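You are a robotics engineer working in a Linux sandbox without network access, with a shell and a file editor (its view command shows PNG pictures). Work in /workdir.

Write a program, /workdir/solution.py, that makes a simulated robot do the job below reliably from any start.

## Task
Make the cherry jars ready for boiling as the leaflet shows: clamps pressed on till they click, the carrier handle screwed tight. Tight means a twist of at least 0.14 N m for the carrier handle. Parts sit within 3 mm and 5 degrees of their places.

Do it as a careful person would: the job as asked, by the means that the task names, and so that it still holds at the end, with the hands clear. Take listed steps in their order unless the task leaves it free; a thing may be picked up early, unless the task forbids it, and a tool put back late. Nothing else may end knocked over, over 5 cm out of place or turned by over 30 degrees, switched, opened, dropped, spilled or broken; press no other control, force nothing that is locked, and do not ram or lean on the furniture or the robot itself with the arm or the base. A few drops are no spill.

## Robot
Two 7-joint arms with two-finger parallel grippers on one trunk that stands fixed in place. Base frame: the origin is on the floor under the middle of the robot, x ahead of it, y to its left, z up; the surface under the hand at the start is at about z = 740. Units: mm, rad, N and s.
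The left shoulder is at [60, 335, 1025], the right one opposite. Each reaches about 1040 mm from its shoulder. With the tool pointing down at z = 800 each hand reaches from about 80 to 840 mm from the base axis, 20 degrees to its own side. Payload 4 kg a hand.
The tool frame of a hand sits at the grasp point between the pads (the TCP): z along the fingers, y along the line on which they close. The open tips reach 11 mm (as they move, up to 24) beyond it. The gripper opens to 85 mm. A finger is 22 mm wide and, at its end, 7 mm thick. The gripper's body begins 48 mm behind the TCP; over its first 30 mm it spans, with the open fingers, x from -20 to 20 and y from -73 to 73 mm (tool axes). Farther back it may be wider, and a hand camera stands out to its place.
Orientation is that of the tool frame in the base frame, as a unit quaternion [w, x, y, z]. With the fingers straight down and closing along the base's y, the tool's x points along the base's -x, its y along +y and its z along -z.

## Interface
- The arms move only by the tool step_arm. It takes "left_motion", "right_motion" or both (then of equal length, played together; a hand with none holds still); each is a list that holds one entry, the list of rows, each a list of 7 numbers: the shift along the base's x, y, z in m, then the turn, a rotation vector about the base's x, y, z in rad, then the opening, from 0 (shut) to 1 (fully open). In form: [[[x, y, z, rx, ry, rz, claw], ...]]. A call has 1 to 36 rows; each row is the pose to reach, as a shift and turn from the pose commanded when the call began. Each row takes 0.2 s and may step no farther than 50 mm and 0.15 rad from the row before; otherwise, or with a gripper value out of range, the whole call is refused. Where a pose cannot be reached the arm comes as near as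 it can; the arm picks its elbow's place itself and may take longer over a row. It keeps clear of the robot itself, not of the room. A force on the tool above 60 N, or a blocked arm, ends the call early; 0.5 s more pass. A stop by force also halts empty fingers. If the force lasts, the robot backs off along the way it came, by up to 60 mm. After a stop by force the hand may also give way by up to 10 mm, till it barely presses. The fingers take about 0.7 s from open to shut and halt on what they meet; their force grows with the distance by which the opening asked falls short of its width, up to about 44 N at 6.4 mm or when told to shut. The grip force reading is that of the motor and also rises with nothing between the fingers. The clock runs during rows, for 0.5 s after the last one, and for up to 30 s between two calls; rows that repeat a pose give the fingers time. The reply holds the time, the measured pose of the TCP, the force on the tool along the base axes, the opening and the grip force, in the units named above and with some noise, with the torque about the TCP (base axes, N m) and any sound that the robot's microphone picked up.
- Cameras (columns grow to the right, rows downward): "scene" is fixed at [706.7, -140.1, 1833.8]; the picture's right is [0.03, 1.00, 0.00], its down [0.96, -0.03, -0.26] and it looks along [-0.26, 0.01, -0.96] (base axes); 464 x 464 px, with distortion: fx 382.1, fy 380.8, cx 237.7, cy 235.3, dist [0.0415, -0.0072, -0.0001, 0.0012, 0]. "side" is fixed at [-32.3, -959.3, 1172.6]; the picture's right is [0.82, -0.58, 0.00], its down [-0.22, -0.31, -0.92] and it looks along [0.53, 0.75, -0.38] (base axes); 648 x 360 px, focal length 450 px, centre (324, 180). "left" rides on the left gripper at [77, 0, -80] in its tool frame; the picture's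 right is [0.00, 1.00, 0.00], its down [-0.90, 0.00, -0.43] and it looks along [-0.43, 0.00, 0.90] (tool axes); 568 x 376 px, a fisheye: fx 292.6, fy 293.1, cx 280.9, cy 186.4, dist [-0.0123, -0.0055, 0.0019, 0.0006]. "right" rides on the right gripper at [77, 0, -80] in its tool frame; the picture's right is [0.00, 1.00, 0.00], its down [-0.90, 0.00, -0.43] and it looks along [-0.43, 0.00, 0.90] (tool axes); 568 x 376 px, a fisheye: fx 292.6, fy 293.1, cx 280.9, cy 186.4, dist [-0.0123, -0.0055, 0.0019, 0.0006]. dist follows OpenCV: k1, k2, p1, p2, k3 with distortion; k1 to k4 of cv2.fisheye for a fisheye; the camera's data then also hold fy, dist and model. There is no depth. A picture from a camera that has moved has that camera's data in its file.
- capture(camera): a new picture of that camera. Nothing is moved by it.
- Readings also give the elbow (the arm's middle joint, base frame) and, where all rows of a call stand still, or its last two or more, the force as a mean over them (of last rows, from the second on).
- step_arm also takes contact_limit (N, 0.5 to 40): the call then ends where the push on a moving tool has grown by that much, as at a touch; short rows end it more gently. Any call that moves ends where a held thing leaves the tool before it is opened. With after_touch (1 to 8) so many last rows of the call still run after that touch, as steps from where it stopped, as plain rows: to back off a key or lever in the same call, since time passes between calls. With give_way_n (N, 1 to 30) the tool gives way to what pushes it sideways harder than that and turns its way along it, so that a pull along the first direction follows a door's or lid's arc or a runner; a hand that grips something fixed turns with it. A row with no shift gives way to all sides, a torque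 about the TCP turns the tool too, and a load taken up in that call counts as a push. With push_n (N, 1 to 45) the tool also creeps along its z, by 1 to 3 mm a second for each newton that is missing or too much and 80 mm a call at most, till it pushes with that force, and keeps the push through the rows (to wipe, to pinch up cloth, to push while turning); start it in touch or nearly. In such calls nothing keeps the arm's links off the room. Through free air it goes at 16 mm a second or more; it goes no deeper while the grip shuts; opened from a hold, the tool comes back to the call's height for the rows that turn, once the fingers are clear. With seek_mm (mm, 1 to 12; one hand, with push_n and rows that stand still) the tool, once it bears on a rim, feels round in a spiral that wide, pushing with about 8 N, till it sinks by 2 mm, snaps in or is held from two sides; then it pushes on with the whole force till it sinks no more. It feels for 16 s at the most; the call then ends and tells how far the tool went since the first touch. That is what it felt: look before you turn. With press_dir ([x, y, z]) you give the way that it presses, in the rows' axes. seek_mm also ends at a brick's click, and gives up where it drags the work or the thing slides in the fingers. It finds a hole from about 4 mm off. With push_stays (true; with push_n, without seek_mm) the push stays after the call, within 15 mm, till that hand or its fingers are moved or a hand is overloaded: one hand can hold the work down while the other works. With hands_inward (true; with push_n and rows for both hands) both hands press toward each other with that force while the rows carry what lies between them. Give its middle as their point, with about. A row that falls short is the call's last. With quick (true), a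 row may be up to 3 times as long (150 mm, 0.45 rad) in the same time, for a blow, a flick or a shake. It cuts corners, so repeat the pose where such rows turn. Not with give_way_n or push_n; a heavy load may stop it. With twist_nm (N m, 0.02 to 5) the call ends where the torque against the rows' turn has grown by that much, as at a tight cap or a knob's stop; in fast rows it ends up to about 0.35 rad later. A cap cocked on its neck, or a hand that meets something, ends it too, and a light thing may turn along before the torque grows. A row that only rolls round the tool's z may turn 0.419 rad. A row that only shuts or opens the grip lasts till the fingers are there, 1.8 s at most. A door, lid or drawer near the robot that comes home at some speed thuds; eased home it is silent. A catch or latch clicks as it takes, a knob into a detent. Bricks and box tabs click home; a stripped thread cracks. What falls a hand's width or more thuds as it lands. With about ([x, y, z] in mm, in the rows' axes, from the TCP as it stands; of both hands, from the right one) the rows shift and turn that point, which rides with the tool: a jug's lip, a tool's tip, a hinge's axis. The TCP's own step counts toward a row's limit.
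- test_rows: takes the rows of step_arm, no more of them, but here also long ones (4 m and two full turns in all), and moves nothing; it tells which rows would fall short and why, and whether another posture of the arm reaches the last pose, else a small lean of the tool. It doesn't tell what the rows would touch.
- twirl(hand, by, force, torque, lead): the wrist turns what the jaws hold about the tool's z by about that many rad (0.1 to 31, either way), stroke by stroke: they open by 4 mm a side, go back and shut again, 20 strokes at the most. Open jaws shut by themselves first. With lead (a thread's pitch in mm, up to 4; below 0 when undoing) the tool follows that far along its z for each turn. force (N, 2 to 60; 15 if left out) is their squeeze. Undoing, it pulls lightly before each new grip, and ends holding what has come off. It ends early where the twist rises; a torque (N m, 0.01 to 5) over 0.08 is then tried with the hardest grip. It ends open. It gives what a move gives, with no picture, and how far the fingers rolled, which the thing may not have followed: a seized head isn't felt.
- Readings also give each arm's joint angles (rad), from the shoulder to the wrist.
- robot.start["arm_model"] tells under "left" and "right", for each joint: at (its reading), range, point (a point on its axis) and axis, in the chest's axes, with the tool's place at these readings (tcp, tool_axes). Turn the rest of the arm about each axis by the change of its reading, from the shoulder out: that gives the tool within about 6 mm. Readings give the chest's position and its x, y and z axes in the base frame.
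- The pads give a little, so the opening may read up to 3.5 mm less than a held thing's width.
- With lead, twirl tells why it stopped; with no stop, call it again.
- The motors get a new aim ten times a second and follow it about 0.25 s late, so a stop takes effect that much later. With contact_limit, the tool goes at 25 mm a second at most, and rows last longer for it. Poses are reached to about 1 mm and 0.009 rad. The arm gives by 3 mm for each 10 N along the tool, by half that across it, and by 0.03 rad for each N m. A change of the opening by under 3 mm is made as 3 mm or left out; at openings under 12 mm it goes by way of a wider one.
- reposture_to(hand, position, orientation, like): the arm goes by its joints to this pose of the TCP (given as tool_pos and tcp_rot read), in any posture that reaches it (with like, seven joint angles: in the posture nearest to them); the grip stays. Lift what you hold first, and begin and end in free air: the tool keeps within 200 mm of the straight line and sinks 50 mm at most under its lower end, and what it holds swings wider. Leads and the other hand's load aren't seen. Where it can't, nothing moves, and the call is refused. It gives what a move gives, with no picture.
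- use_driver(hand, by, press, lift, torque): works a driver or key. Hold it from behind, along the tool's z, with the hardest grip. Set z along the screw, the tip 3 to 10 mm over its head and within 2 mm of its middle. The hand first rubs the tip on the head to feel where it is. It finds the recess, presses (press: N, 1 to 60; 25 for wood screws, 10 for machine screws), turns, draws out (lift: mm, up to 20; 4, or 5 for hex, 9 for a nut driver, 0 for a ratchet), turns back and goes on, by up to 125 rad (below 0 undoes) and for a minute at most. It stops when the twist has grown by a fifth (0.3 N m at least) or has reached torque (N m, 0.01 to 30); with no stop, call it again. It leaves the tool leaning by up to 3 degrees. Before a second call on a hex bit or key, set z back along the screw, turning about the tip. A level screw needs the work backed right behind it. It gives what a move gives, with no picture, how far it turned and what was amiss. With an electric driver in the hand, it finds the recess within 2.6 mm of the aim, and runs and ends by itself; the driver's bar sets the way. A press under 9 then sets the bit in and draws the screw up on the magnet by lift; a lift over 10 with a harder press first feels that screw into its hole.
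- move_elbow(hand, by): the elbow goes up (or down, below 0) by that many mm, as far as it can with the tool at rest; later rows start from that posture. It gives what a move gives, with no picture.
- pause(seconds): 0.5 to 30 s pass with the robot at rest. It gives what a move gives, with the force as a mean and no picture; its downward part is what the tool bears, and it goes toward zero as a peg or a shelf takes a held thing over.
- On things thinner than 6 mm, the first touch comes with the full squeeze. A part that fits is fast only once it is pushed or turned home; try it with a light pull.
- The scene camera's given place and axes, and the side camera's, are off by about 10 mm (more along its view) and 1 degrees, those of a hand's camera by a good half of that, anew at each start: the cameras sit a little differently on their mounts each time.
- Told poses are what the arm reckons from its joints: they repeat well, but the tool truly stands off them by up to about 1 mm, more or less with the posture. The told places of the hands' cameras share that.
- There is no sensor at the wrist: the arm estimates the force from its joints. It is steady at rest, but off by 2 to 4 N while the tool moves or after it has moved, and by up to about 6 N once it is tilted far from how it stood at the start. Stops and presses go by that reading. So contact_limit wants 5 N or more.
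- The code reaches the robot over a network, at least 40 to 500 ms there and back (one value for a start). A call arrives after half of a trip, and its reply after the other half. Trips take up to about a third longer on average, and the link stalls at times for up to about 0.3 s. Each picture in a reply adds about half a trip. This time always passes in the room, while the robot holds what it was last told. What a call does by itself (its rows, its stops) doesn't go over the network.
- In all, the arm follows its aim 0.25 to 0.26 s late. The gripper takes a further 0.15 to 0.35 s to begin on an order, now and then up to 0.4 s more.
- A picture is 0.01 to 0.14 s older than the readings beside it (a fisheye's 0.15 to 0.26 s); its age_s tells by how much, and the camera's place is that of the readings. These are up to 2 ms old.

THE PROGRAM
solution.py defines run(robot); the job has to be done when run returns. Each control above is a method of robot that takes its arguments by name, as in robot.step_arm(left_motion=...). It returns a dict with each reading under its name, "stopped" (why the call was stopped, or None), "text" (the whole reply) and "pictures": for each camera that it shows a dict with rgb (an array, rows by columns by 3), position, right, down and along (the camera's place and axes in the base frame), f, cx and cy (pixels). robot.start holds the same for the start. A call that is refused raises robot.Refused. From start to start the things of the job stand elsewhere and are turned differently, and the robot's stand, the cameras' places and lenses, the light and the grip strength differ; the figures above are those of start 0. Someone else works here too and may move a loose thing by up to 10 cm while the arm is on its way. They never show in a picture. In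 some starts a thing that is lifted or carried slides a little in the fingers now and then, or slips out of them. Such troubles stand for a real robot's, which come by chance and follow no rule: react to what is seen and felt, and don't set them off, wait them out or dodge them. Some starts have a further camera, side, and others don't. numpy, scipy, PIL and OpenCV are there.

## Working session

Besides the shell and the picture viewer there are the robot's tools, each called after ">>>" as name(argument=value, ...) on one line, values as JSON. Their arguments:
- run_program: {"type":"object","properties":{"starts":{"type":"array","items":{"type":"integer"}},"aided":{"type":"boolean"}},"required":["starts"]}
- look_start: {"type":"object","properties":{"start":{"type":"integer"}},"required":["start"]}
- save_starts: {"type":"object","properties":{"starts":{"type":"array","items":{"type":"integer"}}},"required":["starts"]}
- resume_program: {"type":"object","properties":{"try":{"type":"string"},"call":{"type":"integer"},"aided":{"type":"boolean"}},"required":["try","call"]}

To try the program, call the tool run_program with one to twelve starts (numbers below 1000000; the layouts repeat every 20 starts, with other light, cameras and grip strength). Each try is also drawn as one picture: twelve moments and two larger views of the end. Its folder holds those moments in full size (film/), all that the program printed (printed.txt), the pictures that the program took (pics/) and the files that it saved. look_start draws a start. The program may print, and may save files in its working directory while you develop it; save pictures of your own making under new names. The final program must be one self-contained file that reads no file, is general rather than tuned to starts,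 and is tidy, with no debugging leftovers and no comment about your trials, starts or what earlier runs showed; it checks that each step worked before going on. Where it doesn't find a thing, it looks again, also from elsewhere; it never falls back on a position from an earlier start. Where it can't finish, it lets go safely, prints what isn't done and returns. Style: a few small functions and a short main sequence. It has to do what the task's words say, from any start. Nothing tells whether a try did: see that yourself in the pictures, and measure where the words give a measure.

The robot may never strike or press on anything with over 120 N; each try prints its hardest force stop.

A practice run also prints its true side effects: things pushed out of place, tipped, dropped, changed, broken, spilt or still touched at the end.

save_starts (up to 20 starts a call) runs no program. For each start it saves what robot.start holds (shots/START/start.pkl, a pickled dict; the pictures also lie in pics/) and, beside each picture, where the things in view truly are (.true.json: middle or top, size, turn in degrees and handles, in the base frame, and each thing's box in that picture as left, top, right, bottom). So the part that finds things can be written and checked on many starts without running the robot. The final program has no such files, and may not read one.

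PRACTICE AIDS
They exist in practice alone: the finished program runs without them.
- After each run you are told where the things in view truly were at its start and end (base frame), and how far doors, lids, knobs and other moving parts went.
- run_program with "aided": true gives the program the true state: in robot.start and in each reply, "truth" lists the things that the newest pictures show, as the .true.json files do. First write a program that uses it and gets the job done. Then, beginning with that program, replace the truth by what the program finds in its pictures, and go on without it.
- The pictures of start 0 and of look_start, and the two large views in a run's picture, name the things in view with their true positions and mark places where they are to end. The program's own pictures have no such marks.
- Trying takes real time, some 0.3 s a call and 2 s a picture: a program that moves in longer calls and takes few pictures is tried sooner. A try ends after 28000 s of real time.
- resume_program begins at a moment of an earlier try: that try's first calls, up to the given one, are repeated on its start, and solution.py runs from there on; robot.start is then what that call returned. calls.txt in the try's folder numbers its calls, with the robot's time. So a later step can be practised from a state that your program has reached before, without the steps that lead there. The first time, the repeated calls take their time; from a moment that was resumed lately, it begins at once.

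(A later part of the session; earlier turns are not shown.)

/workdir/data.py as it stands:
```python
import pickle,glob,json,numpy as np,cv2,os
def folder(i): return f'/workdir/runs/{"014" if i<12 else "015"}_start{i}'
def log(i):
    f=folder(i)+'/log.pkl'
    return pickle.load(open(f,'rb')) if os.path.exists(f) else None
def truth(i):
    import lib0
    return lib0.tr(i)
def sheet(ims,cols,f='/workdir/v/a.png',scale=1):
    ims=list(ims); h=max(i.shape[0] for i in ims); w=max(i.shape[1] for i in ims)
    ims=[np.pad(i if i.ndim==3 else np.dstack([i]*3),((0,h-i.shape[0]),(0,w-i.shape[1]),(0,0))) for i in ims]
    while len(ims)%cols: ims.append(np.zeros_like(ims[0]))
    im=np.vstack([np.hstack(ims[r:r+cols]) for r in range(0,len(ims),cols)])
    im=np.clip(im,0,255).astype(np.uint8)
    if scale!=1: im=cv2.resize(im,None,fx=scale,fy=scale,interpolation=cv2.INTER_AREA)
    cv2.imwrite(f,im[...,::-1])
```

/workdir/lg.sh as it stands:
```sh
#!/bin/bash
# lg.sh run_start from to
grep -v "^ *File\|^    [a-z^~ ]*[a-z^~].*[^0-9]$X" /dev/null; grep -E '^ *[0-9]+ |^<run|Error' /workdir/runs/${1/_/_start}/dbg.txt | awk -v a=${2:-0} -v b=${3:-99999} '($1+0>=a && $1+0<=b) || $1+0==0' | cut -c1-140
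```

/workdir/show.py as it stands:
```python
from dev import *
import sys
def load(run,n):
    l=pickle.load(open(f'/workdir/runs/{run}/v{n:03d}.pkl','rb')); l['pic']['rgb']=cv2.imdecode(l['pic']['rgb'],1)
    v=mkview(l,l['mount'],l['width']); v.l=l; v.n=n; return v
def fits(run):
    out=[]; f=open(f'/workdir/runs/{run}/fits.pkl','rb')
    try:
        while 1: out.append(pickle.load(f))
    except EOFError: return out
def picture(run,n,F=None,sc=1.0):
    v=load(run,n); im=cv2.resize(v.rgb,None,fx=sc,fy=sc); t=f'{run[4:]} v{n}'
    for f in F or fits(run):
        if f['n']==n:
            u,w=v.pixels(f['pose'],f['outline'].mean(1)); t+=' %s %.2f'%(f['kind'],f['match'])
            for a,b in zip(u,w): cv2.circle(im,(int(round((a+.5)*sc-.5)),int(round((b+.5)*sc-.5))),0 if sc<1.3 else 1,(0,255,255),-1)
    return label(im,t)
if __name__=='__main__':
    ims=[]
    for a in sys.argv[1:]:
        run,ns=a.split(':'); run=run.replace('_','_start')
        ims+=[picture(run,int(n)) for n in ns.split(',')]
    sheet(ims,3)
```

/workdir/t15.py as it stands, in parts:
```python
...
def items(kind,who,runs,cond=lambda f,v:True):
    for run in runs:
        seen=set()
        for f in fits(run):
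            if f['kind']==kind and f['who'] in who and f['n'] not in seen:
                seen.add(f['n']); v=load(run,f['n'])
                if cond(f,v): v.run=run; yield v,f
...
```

```bash
cd /workdir && ls runs | tr '\n' ' '; echo; grep -l "left the tool" runs/*/* 2>/dev/null | head -30; ls runs/018_start25 | grep -v '^v[0-9]' ; cat dev.py zoom.py; ./lg.sh 018_25 | sed -n 15,70p
```

```text
002_start1 004_start0 005_start0 006_start0 007_start0 008_start0 009_start0 010_start0 011_start0 012_start0 013_start0 013_start20 014_start0 014_start1 014_start10 014_start11 014_start2 014_start3 014_start4 014_start5 014_start6 014_start7 014_start8 014_start9 015_start12 015_start13 015_start14 015_start15 015_start16 015_start17 015_start18 015_start19 015_start8 016_start20 016_start22 016_start28 016_start33 017_start20 017_start21 017_start22 017_start23 017_start28 017_start33 018_start24 018_start25 018_start26 018_start27 018_start28 018_start29 018_start30 018_start34 
runs/009_start0/printed.txt
runs/010_start0/printed.txt
runs/016_start20/solution.py
runs/016_start22/solution.py
runs/016_start28/solution.py
runs/016_start33/solution.py
runs/017_start20/solution.py
runs/017_start21/solution.py
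runs/017_start22/solution.py
runs/017_start23/solution.py
runs/017_start28/solution.py
runs/017_start33/solution.py
runs/018_start24/solution.py
runs/018_start25/dbg.txt
runs/018_start25/printed.txt
runs/018_start25/solution.py
runs/018_start26/solution.py
runs/018_start27/dbg.txt
runs/018_start27/printed.txt
runs/018_start27/solution.py
runs/018_start28/solution.py
runs/018_start29/solution.py
runs/018_start30/solution.py
runs/018_start34/dbg.txt
runs/018_start34/printed.txt
runs/018_start34/solution.py
calls.txt
dbg.txt
film
film.png
fits.pkl
joints.txt
pics
printed.txt
solution.py
from data import *
import types
src=''.join(open(f).read() for f in sorted(glob.glob('/workdir/src/[a-d]_*.py')))
exec(src)
MOUNTS=pickle.load(open('/workdir/mounts.pkl','rb'))
M2=pickle.load(open("/workdir/mounts2.pkl","rb"))
def holemount(i): return M2[i]
def oldmount(i):
    m=MOUNTS[i,'right'].copy(); m[3:]=np.degrees(m[3:]); return nudge(m)
def mkview(l,mount,width=85.,fingers=False):
    a=types.SimpleNamespace(pose=l['pose'],width=l.get('width',width),mount=mount,side=l['side'])
    v=View(a,l['pic'],fingers); v.rgb=l['pic']['rgb']; return v
def draw(v,outline,pose,half=80,sc=3,col=(0,255,255),centre=None):
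    u,w=v.pixels(pose,outline.mean(1))
    c=np.array([(u.min()+u.max())/2,(w.min()+w.max())/2] if centre is None else centre).round().astype(int)
    M=np.array([[sc,0,(half-c[0])*sc],[0,sc,(half-c[1])*sc]],float)
    im=cv2.warpAffine(v.rgb,M,(int(2*half*sc),)*2,flags=cv2.INTER_CUBIC)
    for a,b in zip(u,w): cv2.circle(im,(int(round((a-c[0]+half)*sc)),int(round((b-c[1]+half)*sc))),1,col,-1)
    return im
def label(im,t): cv2.putText(im,t,(3,14),cv2.FONT_HERSHEY_SIMPLEX,0.45,(255,255,255),1); return im
def views(tags,side='right',starts=range(20)):
    for i in starts:
        for l in log(i) or []:
            if l['side']==side and l['tag'] in tags: yield i,l,mkview(l,holemount(i))
def face(v,p): return shift(*p)@turn('z',heading(v.eye-p))
def tune(shape,p,items,spread,keys=None,rounds=3,rng=1.5):
    for it in range(rounds):
        F=shape(**p); fit=[v.fit(F,g,spread) for v,g in items]
        D=np.array([(inv(g)@f[0])[:3,3] for (v,g),f in zip(items,fit)])
        print(p,D.mean(0).round(2),D.std(0).round(2),np.percentile([f[1] for f in fit],[0,10,50,100]).round(2))
        if it==rounds-1: break
        poses=[f[0]@shift(*-D.mean(0)) for f in fit]
        for k in list(keys or p)*2:
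            c=p[k]+np.linspace(-rng,rng,13)
            sc=[]
            for x in c:
                F=shape(**{**p,k:x}); sc.append(sum(v.match(v.edges,F,q[None])[0] for (v,g),q in zip(items,poses)))
            p[k]=round(float(c[np.argmax(sc)]),2)
    return p,fit
def slim(v):
    v.colours=None; v.all_edges=None; v.clear=None; return v
def nearest(l,name): return min((t for t in l['truth'] if t['name']==name),key=lambda t:np.hypot(*(t['centre'][:2]-l['pose'][:2,3])))
from show import *
def crop(run,n,pt,half=70,sc=3,over=True):
    run=run.replace('_','_start'); v=load(run,n); u,w=v.pixels(shift(),np.array([pt],float)); u,w=int(u[0]),int(w[0])
    im=picture(run,n,sc=sc) if over else cv2.resize(v.rgb,None,fx=sc,fy=sc,interpolation=cv2.INTER_CUBIC)
    im=np.pad(im,((half*sc,)*2,(half*sc,)*2,(0,0)))
    return label(np.ascontiguousarray(im[w*sc:(w+2*half)*sc,u*sc:(u+2*half)*sc]),f'{run[9:]} v{n}')
  46    clamp (335.4 126.0 747.0 y108 t90) 0.75
  46    clamp (454.1 226.3 747.0 y153 t90) 0.71
  46    jar (605.9 259.6 740.0 y0 t0) 0.56
  46    jar (634.4 -24.4 740.0 y12 t0) 0.49
  46 calibrate
  51   v11 look carrier (489.9 -220.2 740.0 y30 t0) m0.78 d [ 0.6 -0.4  0. ] [0.  0.  0.1]
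  55   v12 look carrier (489.9 -219.5 740.0 y30 t0) m0.84 d [0.  0.6 0. ] [0. 0. 0.]
  59   v13 look carrier (490.3 -219.2 740.0 y30 t0) m0.80 d [0.4 0.3 0. ] [ 0.  0. -0.]
  65   v14 look carrier (490.6 -219.9 740.0 y30 t0) m0.75 d [ 0.3 -0.7  0. ] [ 0.  0. -0.]
  65 fit jar(502.9 -37.1 740.0 y12 t0) seat(458.3 -164.5 750.0 y30 t0)
  65 take right jar(502.9 -37.1 740.0 y102 t0)  
  70   v15 look jar (501.3 -41.5 740.0 y102 t0) m0.03 d [-1.6 -4.4  0. ] [ 0.  0. -0.]
  70 SETBACK the jar is not where it was
  70 let_go
  74 find_again jar(502.9 -37.1 740.0 y102 t0)
  78   v16 look jar (504.8 -35.9 740.0 y102 t0) m0.08 d [1.9 1.2 0. ] [ 0.  0. -0.]
  78   v16 look jar (541.1 26.4 740.0 y98 t0) m0.58 d [0. 0. 0.] [0. 0. 0.]
  78 fit jar(541.1 26.4 740.0 y98 t0) seat(458.3 -164.5 750.0 y30 t0)
  78 take right jar(541.1 26.4 740.0 y98 t0)  
  82   v17 look jar (541.0 26.0 740.0 y98 t0) m0.54 d [-0.2 -0.4  0. ] [0. 0. 0.]
  84   v18 look jar (540.8 26.2 740.0 y98 t0) m0.42 d [-0.1  0.2  0. ] [0. 0. 0.]
  90   -> True (541.4 25.9 815.8 y-82 t0) w59.7
  90 set_down right seat(458.3 -164.5 750.0 y90 t0)
  91    ! right (523.0 -15.6 933.0 y-84 t0) w17.2 [-2. -1.  1.] row 5 (right hand): the held thing left the tool; the comman
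  91 SETBACK the right hand was stopped in row 5 (right hand): the held thing left the tool; the commanded pose is now the measured one
  91 let_go
  94 find_again jar(522.9 -15.9 740.0 y98 t0)
  99   v19 look jar (520.7 -17.4 740.0 y98 t0) m0.05 d [-2.2 -1.4  0. ] [0. 0. 0.]
  99 SETBACK the jar is not where it was
  99 survey  
 202 SETBACK not all parts can be found
 202 let_go
 205 find_again jar(522.9 -15.9 740.0 y98 t0)
 209   v44 look jar (519.7 -17.9 740.0 y98 t0) m0.07 d [-3.2 -2.   0. ] [0. 0. 0.]
 209 SETBACK the jar is not where it was
 209 survey  
 309 SETBACK not all parts can be found
 309 let_go
 312 find_again jar(522.9 -15.9 740.0 y98 t0)
 316   v69 look jar (518.9 -16.1 740.0 y98 t0) m0.05 d [-4.  -0.2  0. ] [0. 0. 0.]
 316 SETBACK the jar is not where it was
 316 survey  
 417 SETBACK not all parts can be found
 417 SETBACK nothing helped with the jar
 417 Traceback (most recent call last):
<run_path>.Setback: nothing helped with the jar
 417 cpu 31.2552751
```

```bash
cd /workdir && grep -h "left the tool" runs/*/dbg.txt | grep '!' | cut -c1-150; ./lg.sh 018_27 | grep -n -B6 -A22 "! .*left the tool" | cut -c1-130; cat runs/018_start25/printed.txt | tail -20; tail -5 runs/018_start25/calls.txt; sed -n 60,90p runs/018_start25/calls.txt | cut -c1-150
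```

```text
  91    ! right (523.0 -15.6 933.0 y-84 t0) w17.2 [-2. -1.  1.] row 5 (right hand): the held thing left the tool; the comman
  94    ! right (447.9 -25.2 942.6 y-76 t0) w0.0 [0. 1. 1.] row 5 (right hand): the held thing left the tool; the comman
 360    ! right (604.4 -169.5 875.7 y-0 t0) w46.5 [ 1.  1. -2.] row 12 (right hand): the held thing left the tool; the comma
39-  83 fit jar(448.3 -4.6 740.0 y0 t0) seat(424.1 -308.3 750.0 y-22 t0)
40-  83 take right jar(448.3 -4.6 740.0 y105 t0)  
41-  86   v20 look jar (449.9 -4.5 740.0 y105 t0) m0.60 d [1.6 0.  0. ] [0. 0. 0.]
42-  87   v21 look jar (449.9 -4.5 740.0 y105 t0) m0.51 d [ 0. -0.  0.] [0. 0. 0.]
43-  92   -> True (450.1 -4.2 815.0 y-75 t0) w59.7
44-  92 set_down right seat(424.1 -308.3 750.0 y98 t0)
45:  94    ! right (447.9 -25.2 942.6 y-76 t0) w0.0 [0. 1. 1.] row 5 (right hand): the held thing left the tool; the comman
46-  94 SETBACK the right hand was stopped in row 5 (right hand): the held thing left the tool; the commanded pose is now the meas
47-  94 let_go
48-  96 find_again jar(447.7 -25.0 740.0 y105 t0)
49- 101   v22 look jar (444.8 -16.7 740.0 y105 t0) m0.16 d [-2.8  8.3  0. ] [0. 0. 0.]
50- 101   v22 look jar (437.0 -9.0 740.0 y105 t0) m0.58 d [ 0.1 -0.   0. ] [0. 0. 0.]
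51- 101 fit jar(437.0 -9.0 740.0 y105 t0) seat(424.1 -308.3 750.0 y-22 t0)
52- 101 take right jar(437.0 -9.0 740.0 y105 t0)  
53- 105   v23 look jar (437.6 -8.9 740.0 y105 t0) m0.56 d [0.6 0.1 0. ] [0. 0. 0.]
54- 107   v24 look jar (437.3 -8.6 740.0 y105 t0) m0.50 d [-0.2  0.4  0. ] [0. 0. 0.]
55- 111   -> True (437.4 -8.5 815.9 y-75 t0) w58.9
56- 111 set_down right seat(424.1 -308.3 750.0 y98 t0)
57- 115   v25 look carrier (487.7 -299.5 740.0 y-22 t0) m0.55 d [0.1 0.1 0. ] [ 0.  0. -0.]
58- 115   v25 set_down jar (423.8 -309.3 787.5 y98 t0) m0.28 d [0.9 0.2 0.2] [-0.  -0.3 -0.2]
59- 119    ! right (424.5 -307.0 826.1 y-83 t1) w58.5 [ 1.  0. -2.] row 11 (right hand): touch; the commanded pose now lies on t
60- 119   -> None (424.5 -307.0 826.1 y-83 t1) w58.5
61- 122   v26 look carrier (487.7 -299.4 740.0 y-22 t0) m0.79 d [0.1 0.1 0. ] [ 0.  0. -0.]
62- 122   v26 check jar (424.8 -307.6 750.0 y-22 t0) m0.59 d [0.3 0.6 0. ] [0. 0. 0.]
63- 122 fit jar(349.7 172.9 740.0 y0 t0) seat(526.9 -350.0 750.0 y-22 t0)
64- 122 take right jar(349.7 172.9 740.0 y105 t0)  
65- 126   v27 look jar (347.6 172.2 740.0 y105 t0) m0.45 d [-2.1 -0.7  0. ] [0. 0. 0.]
66- 128   v28 look jar (347.7 172.5 740.0 y105 t0) m0.40 d [0.1 0.4 0. ] [0. 0. 0.]
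67- 132   -> True (347.7 172.8 815.2 y-75 t15) w58.9
Setback: the jar is not where it was.
Setback: the right hand was stopped in row 5 (right hand): the held thing left the tool; the commanded pose is now the measured one.
Setback: not all parts can be found.
Setback: not all parts can be found.
Setback: not all parts can be found.
FAILED Setback('nothing helped with the jar')
220 410.7 s capture
221 413.5 s step_arm
222 413.8 s capture
223 416.9 s step_arm
224 417.2 s capture
60 122.7 s move_elbow
61 125.3 s step_arm
62 125.6 s capture
63 128.5 s step_arm
64 128.8 s capture
65 131.8 s step_arm
66 132.1 s capture
67 135.2 s step_arm
68 135.5 s capture
69 137.3 s move_elbow
70 141.3 s step_arm
71 143.9 s step_arm
72 144.2 s capture
73 146.7 s step_arm
74 147.0 s capture
75 149.9 s step_arm
76 150.2 s capture
77 154.0 s step_arm
78 155.8 s step_arm
79 156.0 s capture
80 158.9 s step_arm
81 159.2 s capture
82 162.2 s step_arm
83 162.5 s capture
84 165.4 s step_arm
85 165.7 s capture
86 168.8 s step_arm
87 169.1 s capture
88 173.7 s step_arm
89 176.5 s step_arm
90 176.8 s capture
```

```bash
cd /workdir && OMP_NUM_THREADS=1 python show.py 018_25:18,19,22,27 018_27:60 018_30:100
```

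```text
Traceback (most recent call last):
  File "/workdir/show.py", line 22, in <module>
    ims+=[picture(run,int(n)) for n in ns.split(',')]
          ~~~~~~~^^^^^^^^^^^^
  File "/workdir/show.py", line 12, in picture
    v=load(run,n); im=cv2.resize(v.rgb,None,fx=sc,fy=sc); t=f'{run[4:]} v{n}'
  File "/workdir/show.py", line 4, in load
    l=pickle.load(open(f'/workdir/runs/{run}/v{n:03d}.pkl','rb')); l['pic']['rgb']=cv2.imdecode(l['pic']['rgb'],1)
                  ~~~~^^^^^^^^^^^^^^^^^^^^^^^^^^^^^^^^^^^^^^^^^^
FileNotFoundError: [Errno 2] No such file or directory: '/workdir/runs/018_start30/v100.pkl'
```

View /workdir/v/a.png

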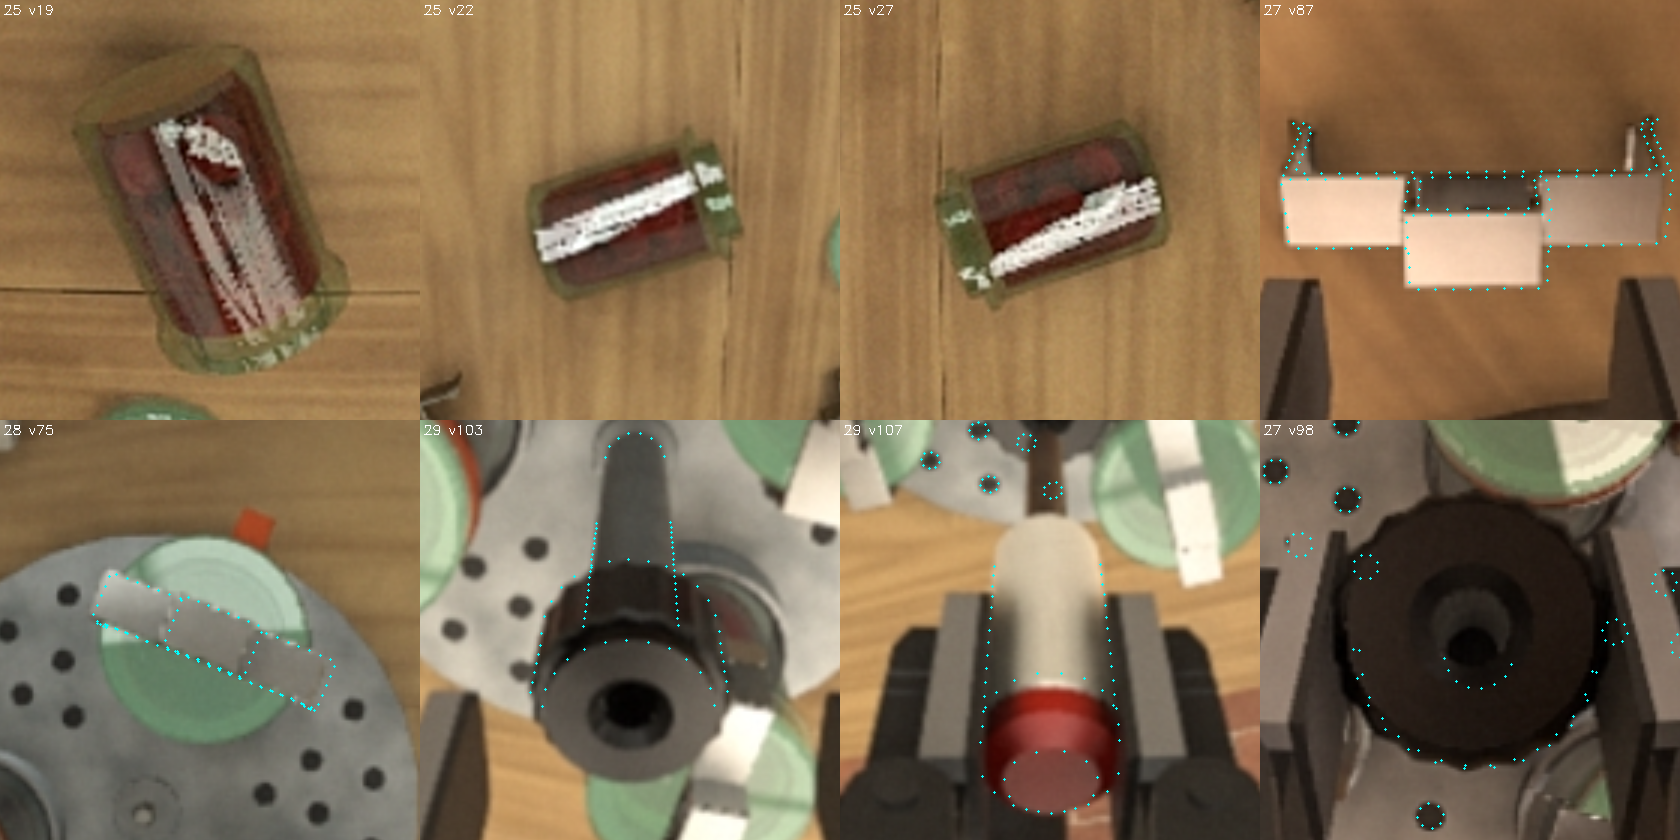

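```bash
cd /workdir && cp -r src src_018b && cat t7.py data.py && python - <<'E'
from data import *
import collections
R=collections.defaultdict(list)
for i in range(20):
    for t in truth(i): R[t['name']].append(np.array(t.get('centre',t.get('top'))))
for k,v in R.items():
    v=np.array(v); print(k,v.min(0).round(),v.max(0).round())
E
```

```text
from dev import *
import time,sys
NAMES={'carrier':'jar carrier','jar':'cherry jar','ring':'rubber ring','lid':'glass lid','clamp':'spring clamp','handle':'carrier handle','thermometer':'thermometer','block':'holder block'}
MID={'carrier':(0,0,14),'jar':(0,0,41),'ring':(4.5,0,1),'lid':(0,0,5),'clamp':(0,0,18.5),'handle':(0,0,64),'thermometer':(0,0,53),'block':(0,0,17)}
K=list(dict.fromkeys(NEEDED))
TP={k.name:[] for k in K}; FP={k.name:[] for k in K}; E={k.name:[] for k in K}
for i in eval(os.environ.get('S','range(20)')):
    L=log(i)
    if not L: continue
    tr=truth(i)+[t for l in L for t in l['truth'] if t['name']=='holder block'][:1]
    ml=None; F=[]
    for n,l in enumerate(L):
        if l['tag']!='survey': continue
        if l['side']=='left' and ml is None:
            v=mkview(l,np.eye(4),fingers=True); fp,m=v.fit(FINGERS,v.tool,[6,6,6,0,0,0],v.tool,doubt=0); ml=inv(v.told)@v.tool@inv(fp)@v.told
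        v=mkview(l,holemount(i) if l['side']=='right' else ml)
        for k in K: F+=search(v,k,v.eye,330)
    P=pick_out(F,NEEDED,[]); X=pick_out(F,K[2:],P)
    if len(P)<16: print(i,'missing',[k.name for k in K if sum(p.kind is k for p in P)<NEEDED.count(k)])
    for q in P+X:
        k=q.kind; tt=[t for t in tr if t['name']==NAMES[k.name]]
        c=apply(q.pose,[MID[k.name]])[0]; d=min([norm(c[:2]-t['centre'][:2]) for t in tt]+[999])
        rec=(round(float(q.sc),2),i,int(c[0]),int(c[1]),int(d))
        if q in X: FP[k.name].append(rec)
        elif d<12: TP[k.name].append(rec); E[k.name].append(d)
        else: print(i,'WRONG',k.name,rec)
for k in K:
    n=k.name; s=sorted(TP[n])
    print(n,'err',np.percentile(E[n],[50,95]).round(1),'median',s[len(s)//2][0],'worst',s[:3],'FP',sorted(FP[n])[::-1][:3])
import pickle,glob,json,numpy as np,cv2,os
def folder(i): return f'/workdir/runs/{"014" if i<12 else "015"}_start{i}'
def log(i):
    f=folder(i)+'/log.pkl'
    return pickle.load(open(f,'rb')) if os.path.exists(f) else None
def truth(i):
    import lib0
    return lib0.tr(i)
def sheet(ims,cols,f='/workdir/v/a.png',scale=1):
    ims=list(ims); h=max(i.shape[0] for i in ims); w=max(i.shape[1] for i in ims)
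    ims=[np.pad(i if i.ndim==3 else np.dstack([i]*3),((0,h-i.shape[0]),(0,w-i.shape[1]),(0,0))) for i in ims]
    while len(ims)%cols: ims.append(np.zeros_like(ims[0]))
    im=np.vstack([np.hstack(ims[r:r+cols]) for r in range(0,len(ims),cols)])
    im=np.clip(im,0,255).astype(np.uint8)
    if scale!=1: im=cv2.resize(im,None,fx=scale,fy=scale,interpolation=cv2.INTER_AREA)
    cv2.imwrite(f,im[...,::-1])
jar carrier [ 414. -347.  754.] [ 727. -148.  754.]
cherry jar [ 348. -338.  781.] [736. 285. 781.]
rubber ring [ 278. -697.  763.] [ 610. -331.  763.]
glass lid [ 271. -299.  745.] [753. 336. 745.]
thermometer [ 490. -618.  798.] [ 770. -356.  798.]
spring clamp [ 225. -411.  747.] [731. 348. 747.]
carrier handle [ 297. -593.  753.] [ 859. -172.  754.]
leaflet [773. -48. 873.] [840. 136. 873.]
ring board [ 360. -581.  751.] [ 605. -441.  751.]
holder block [ 515. -578.  757.] [ 757. -316.  757.]
```

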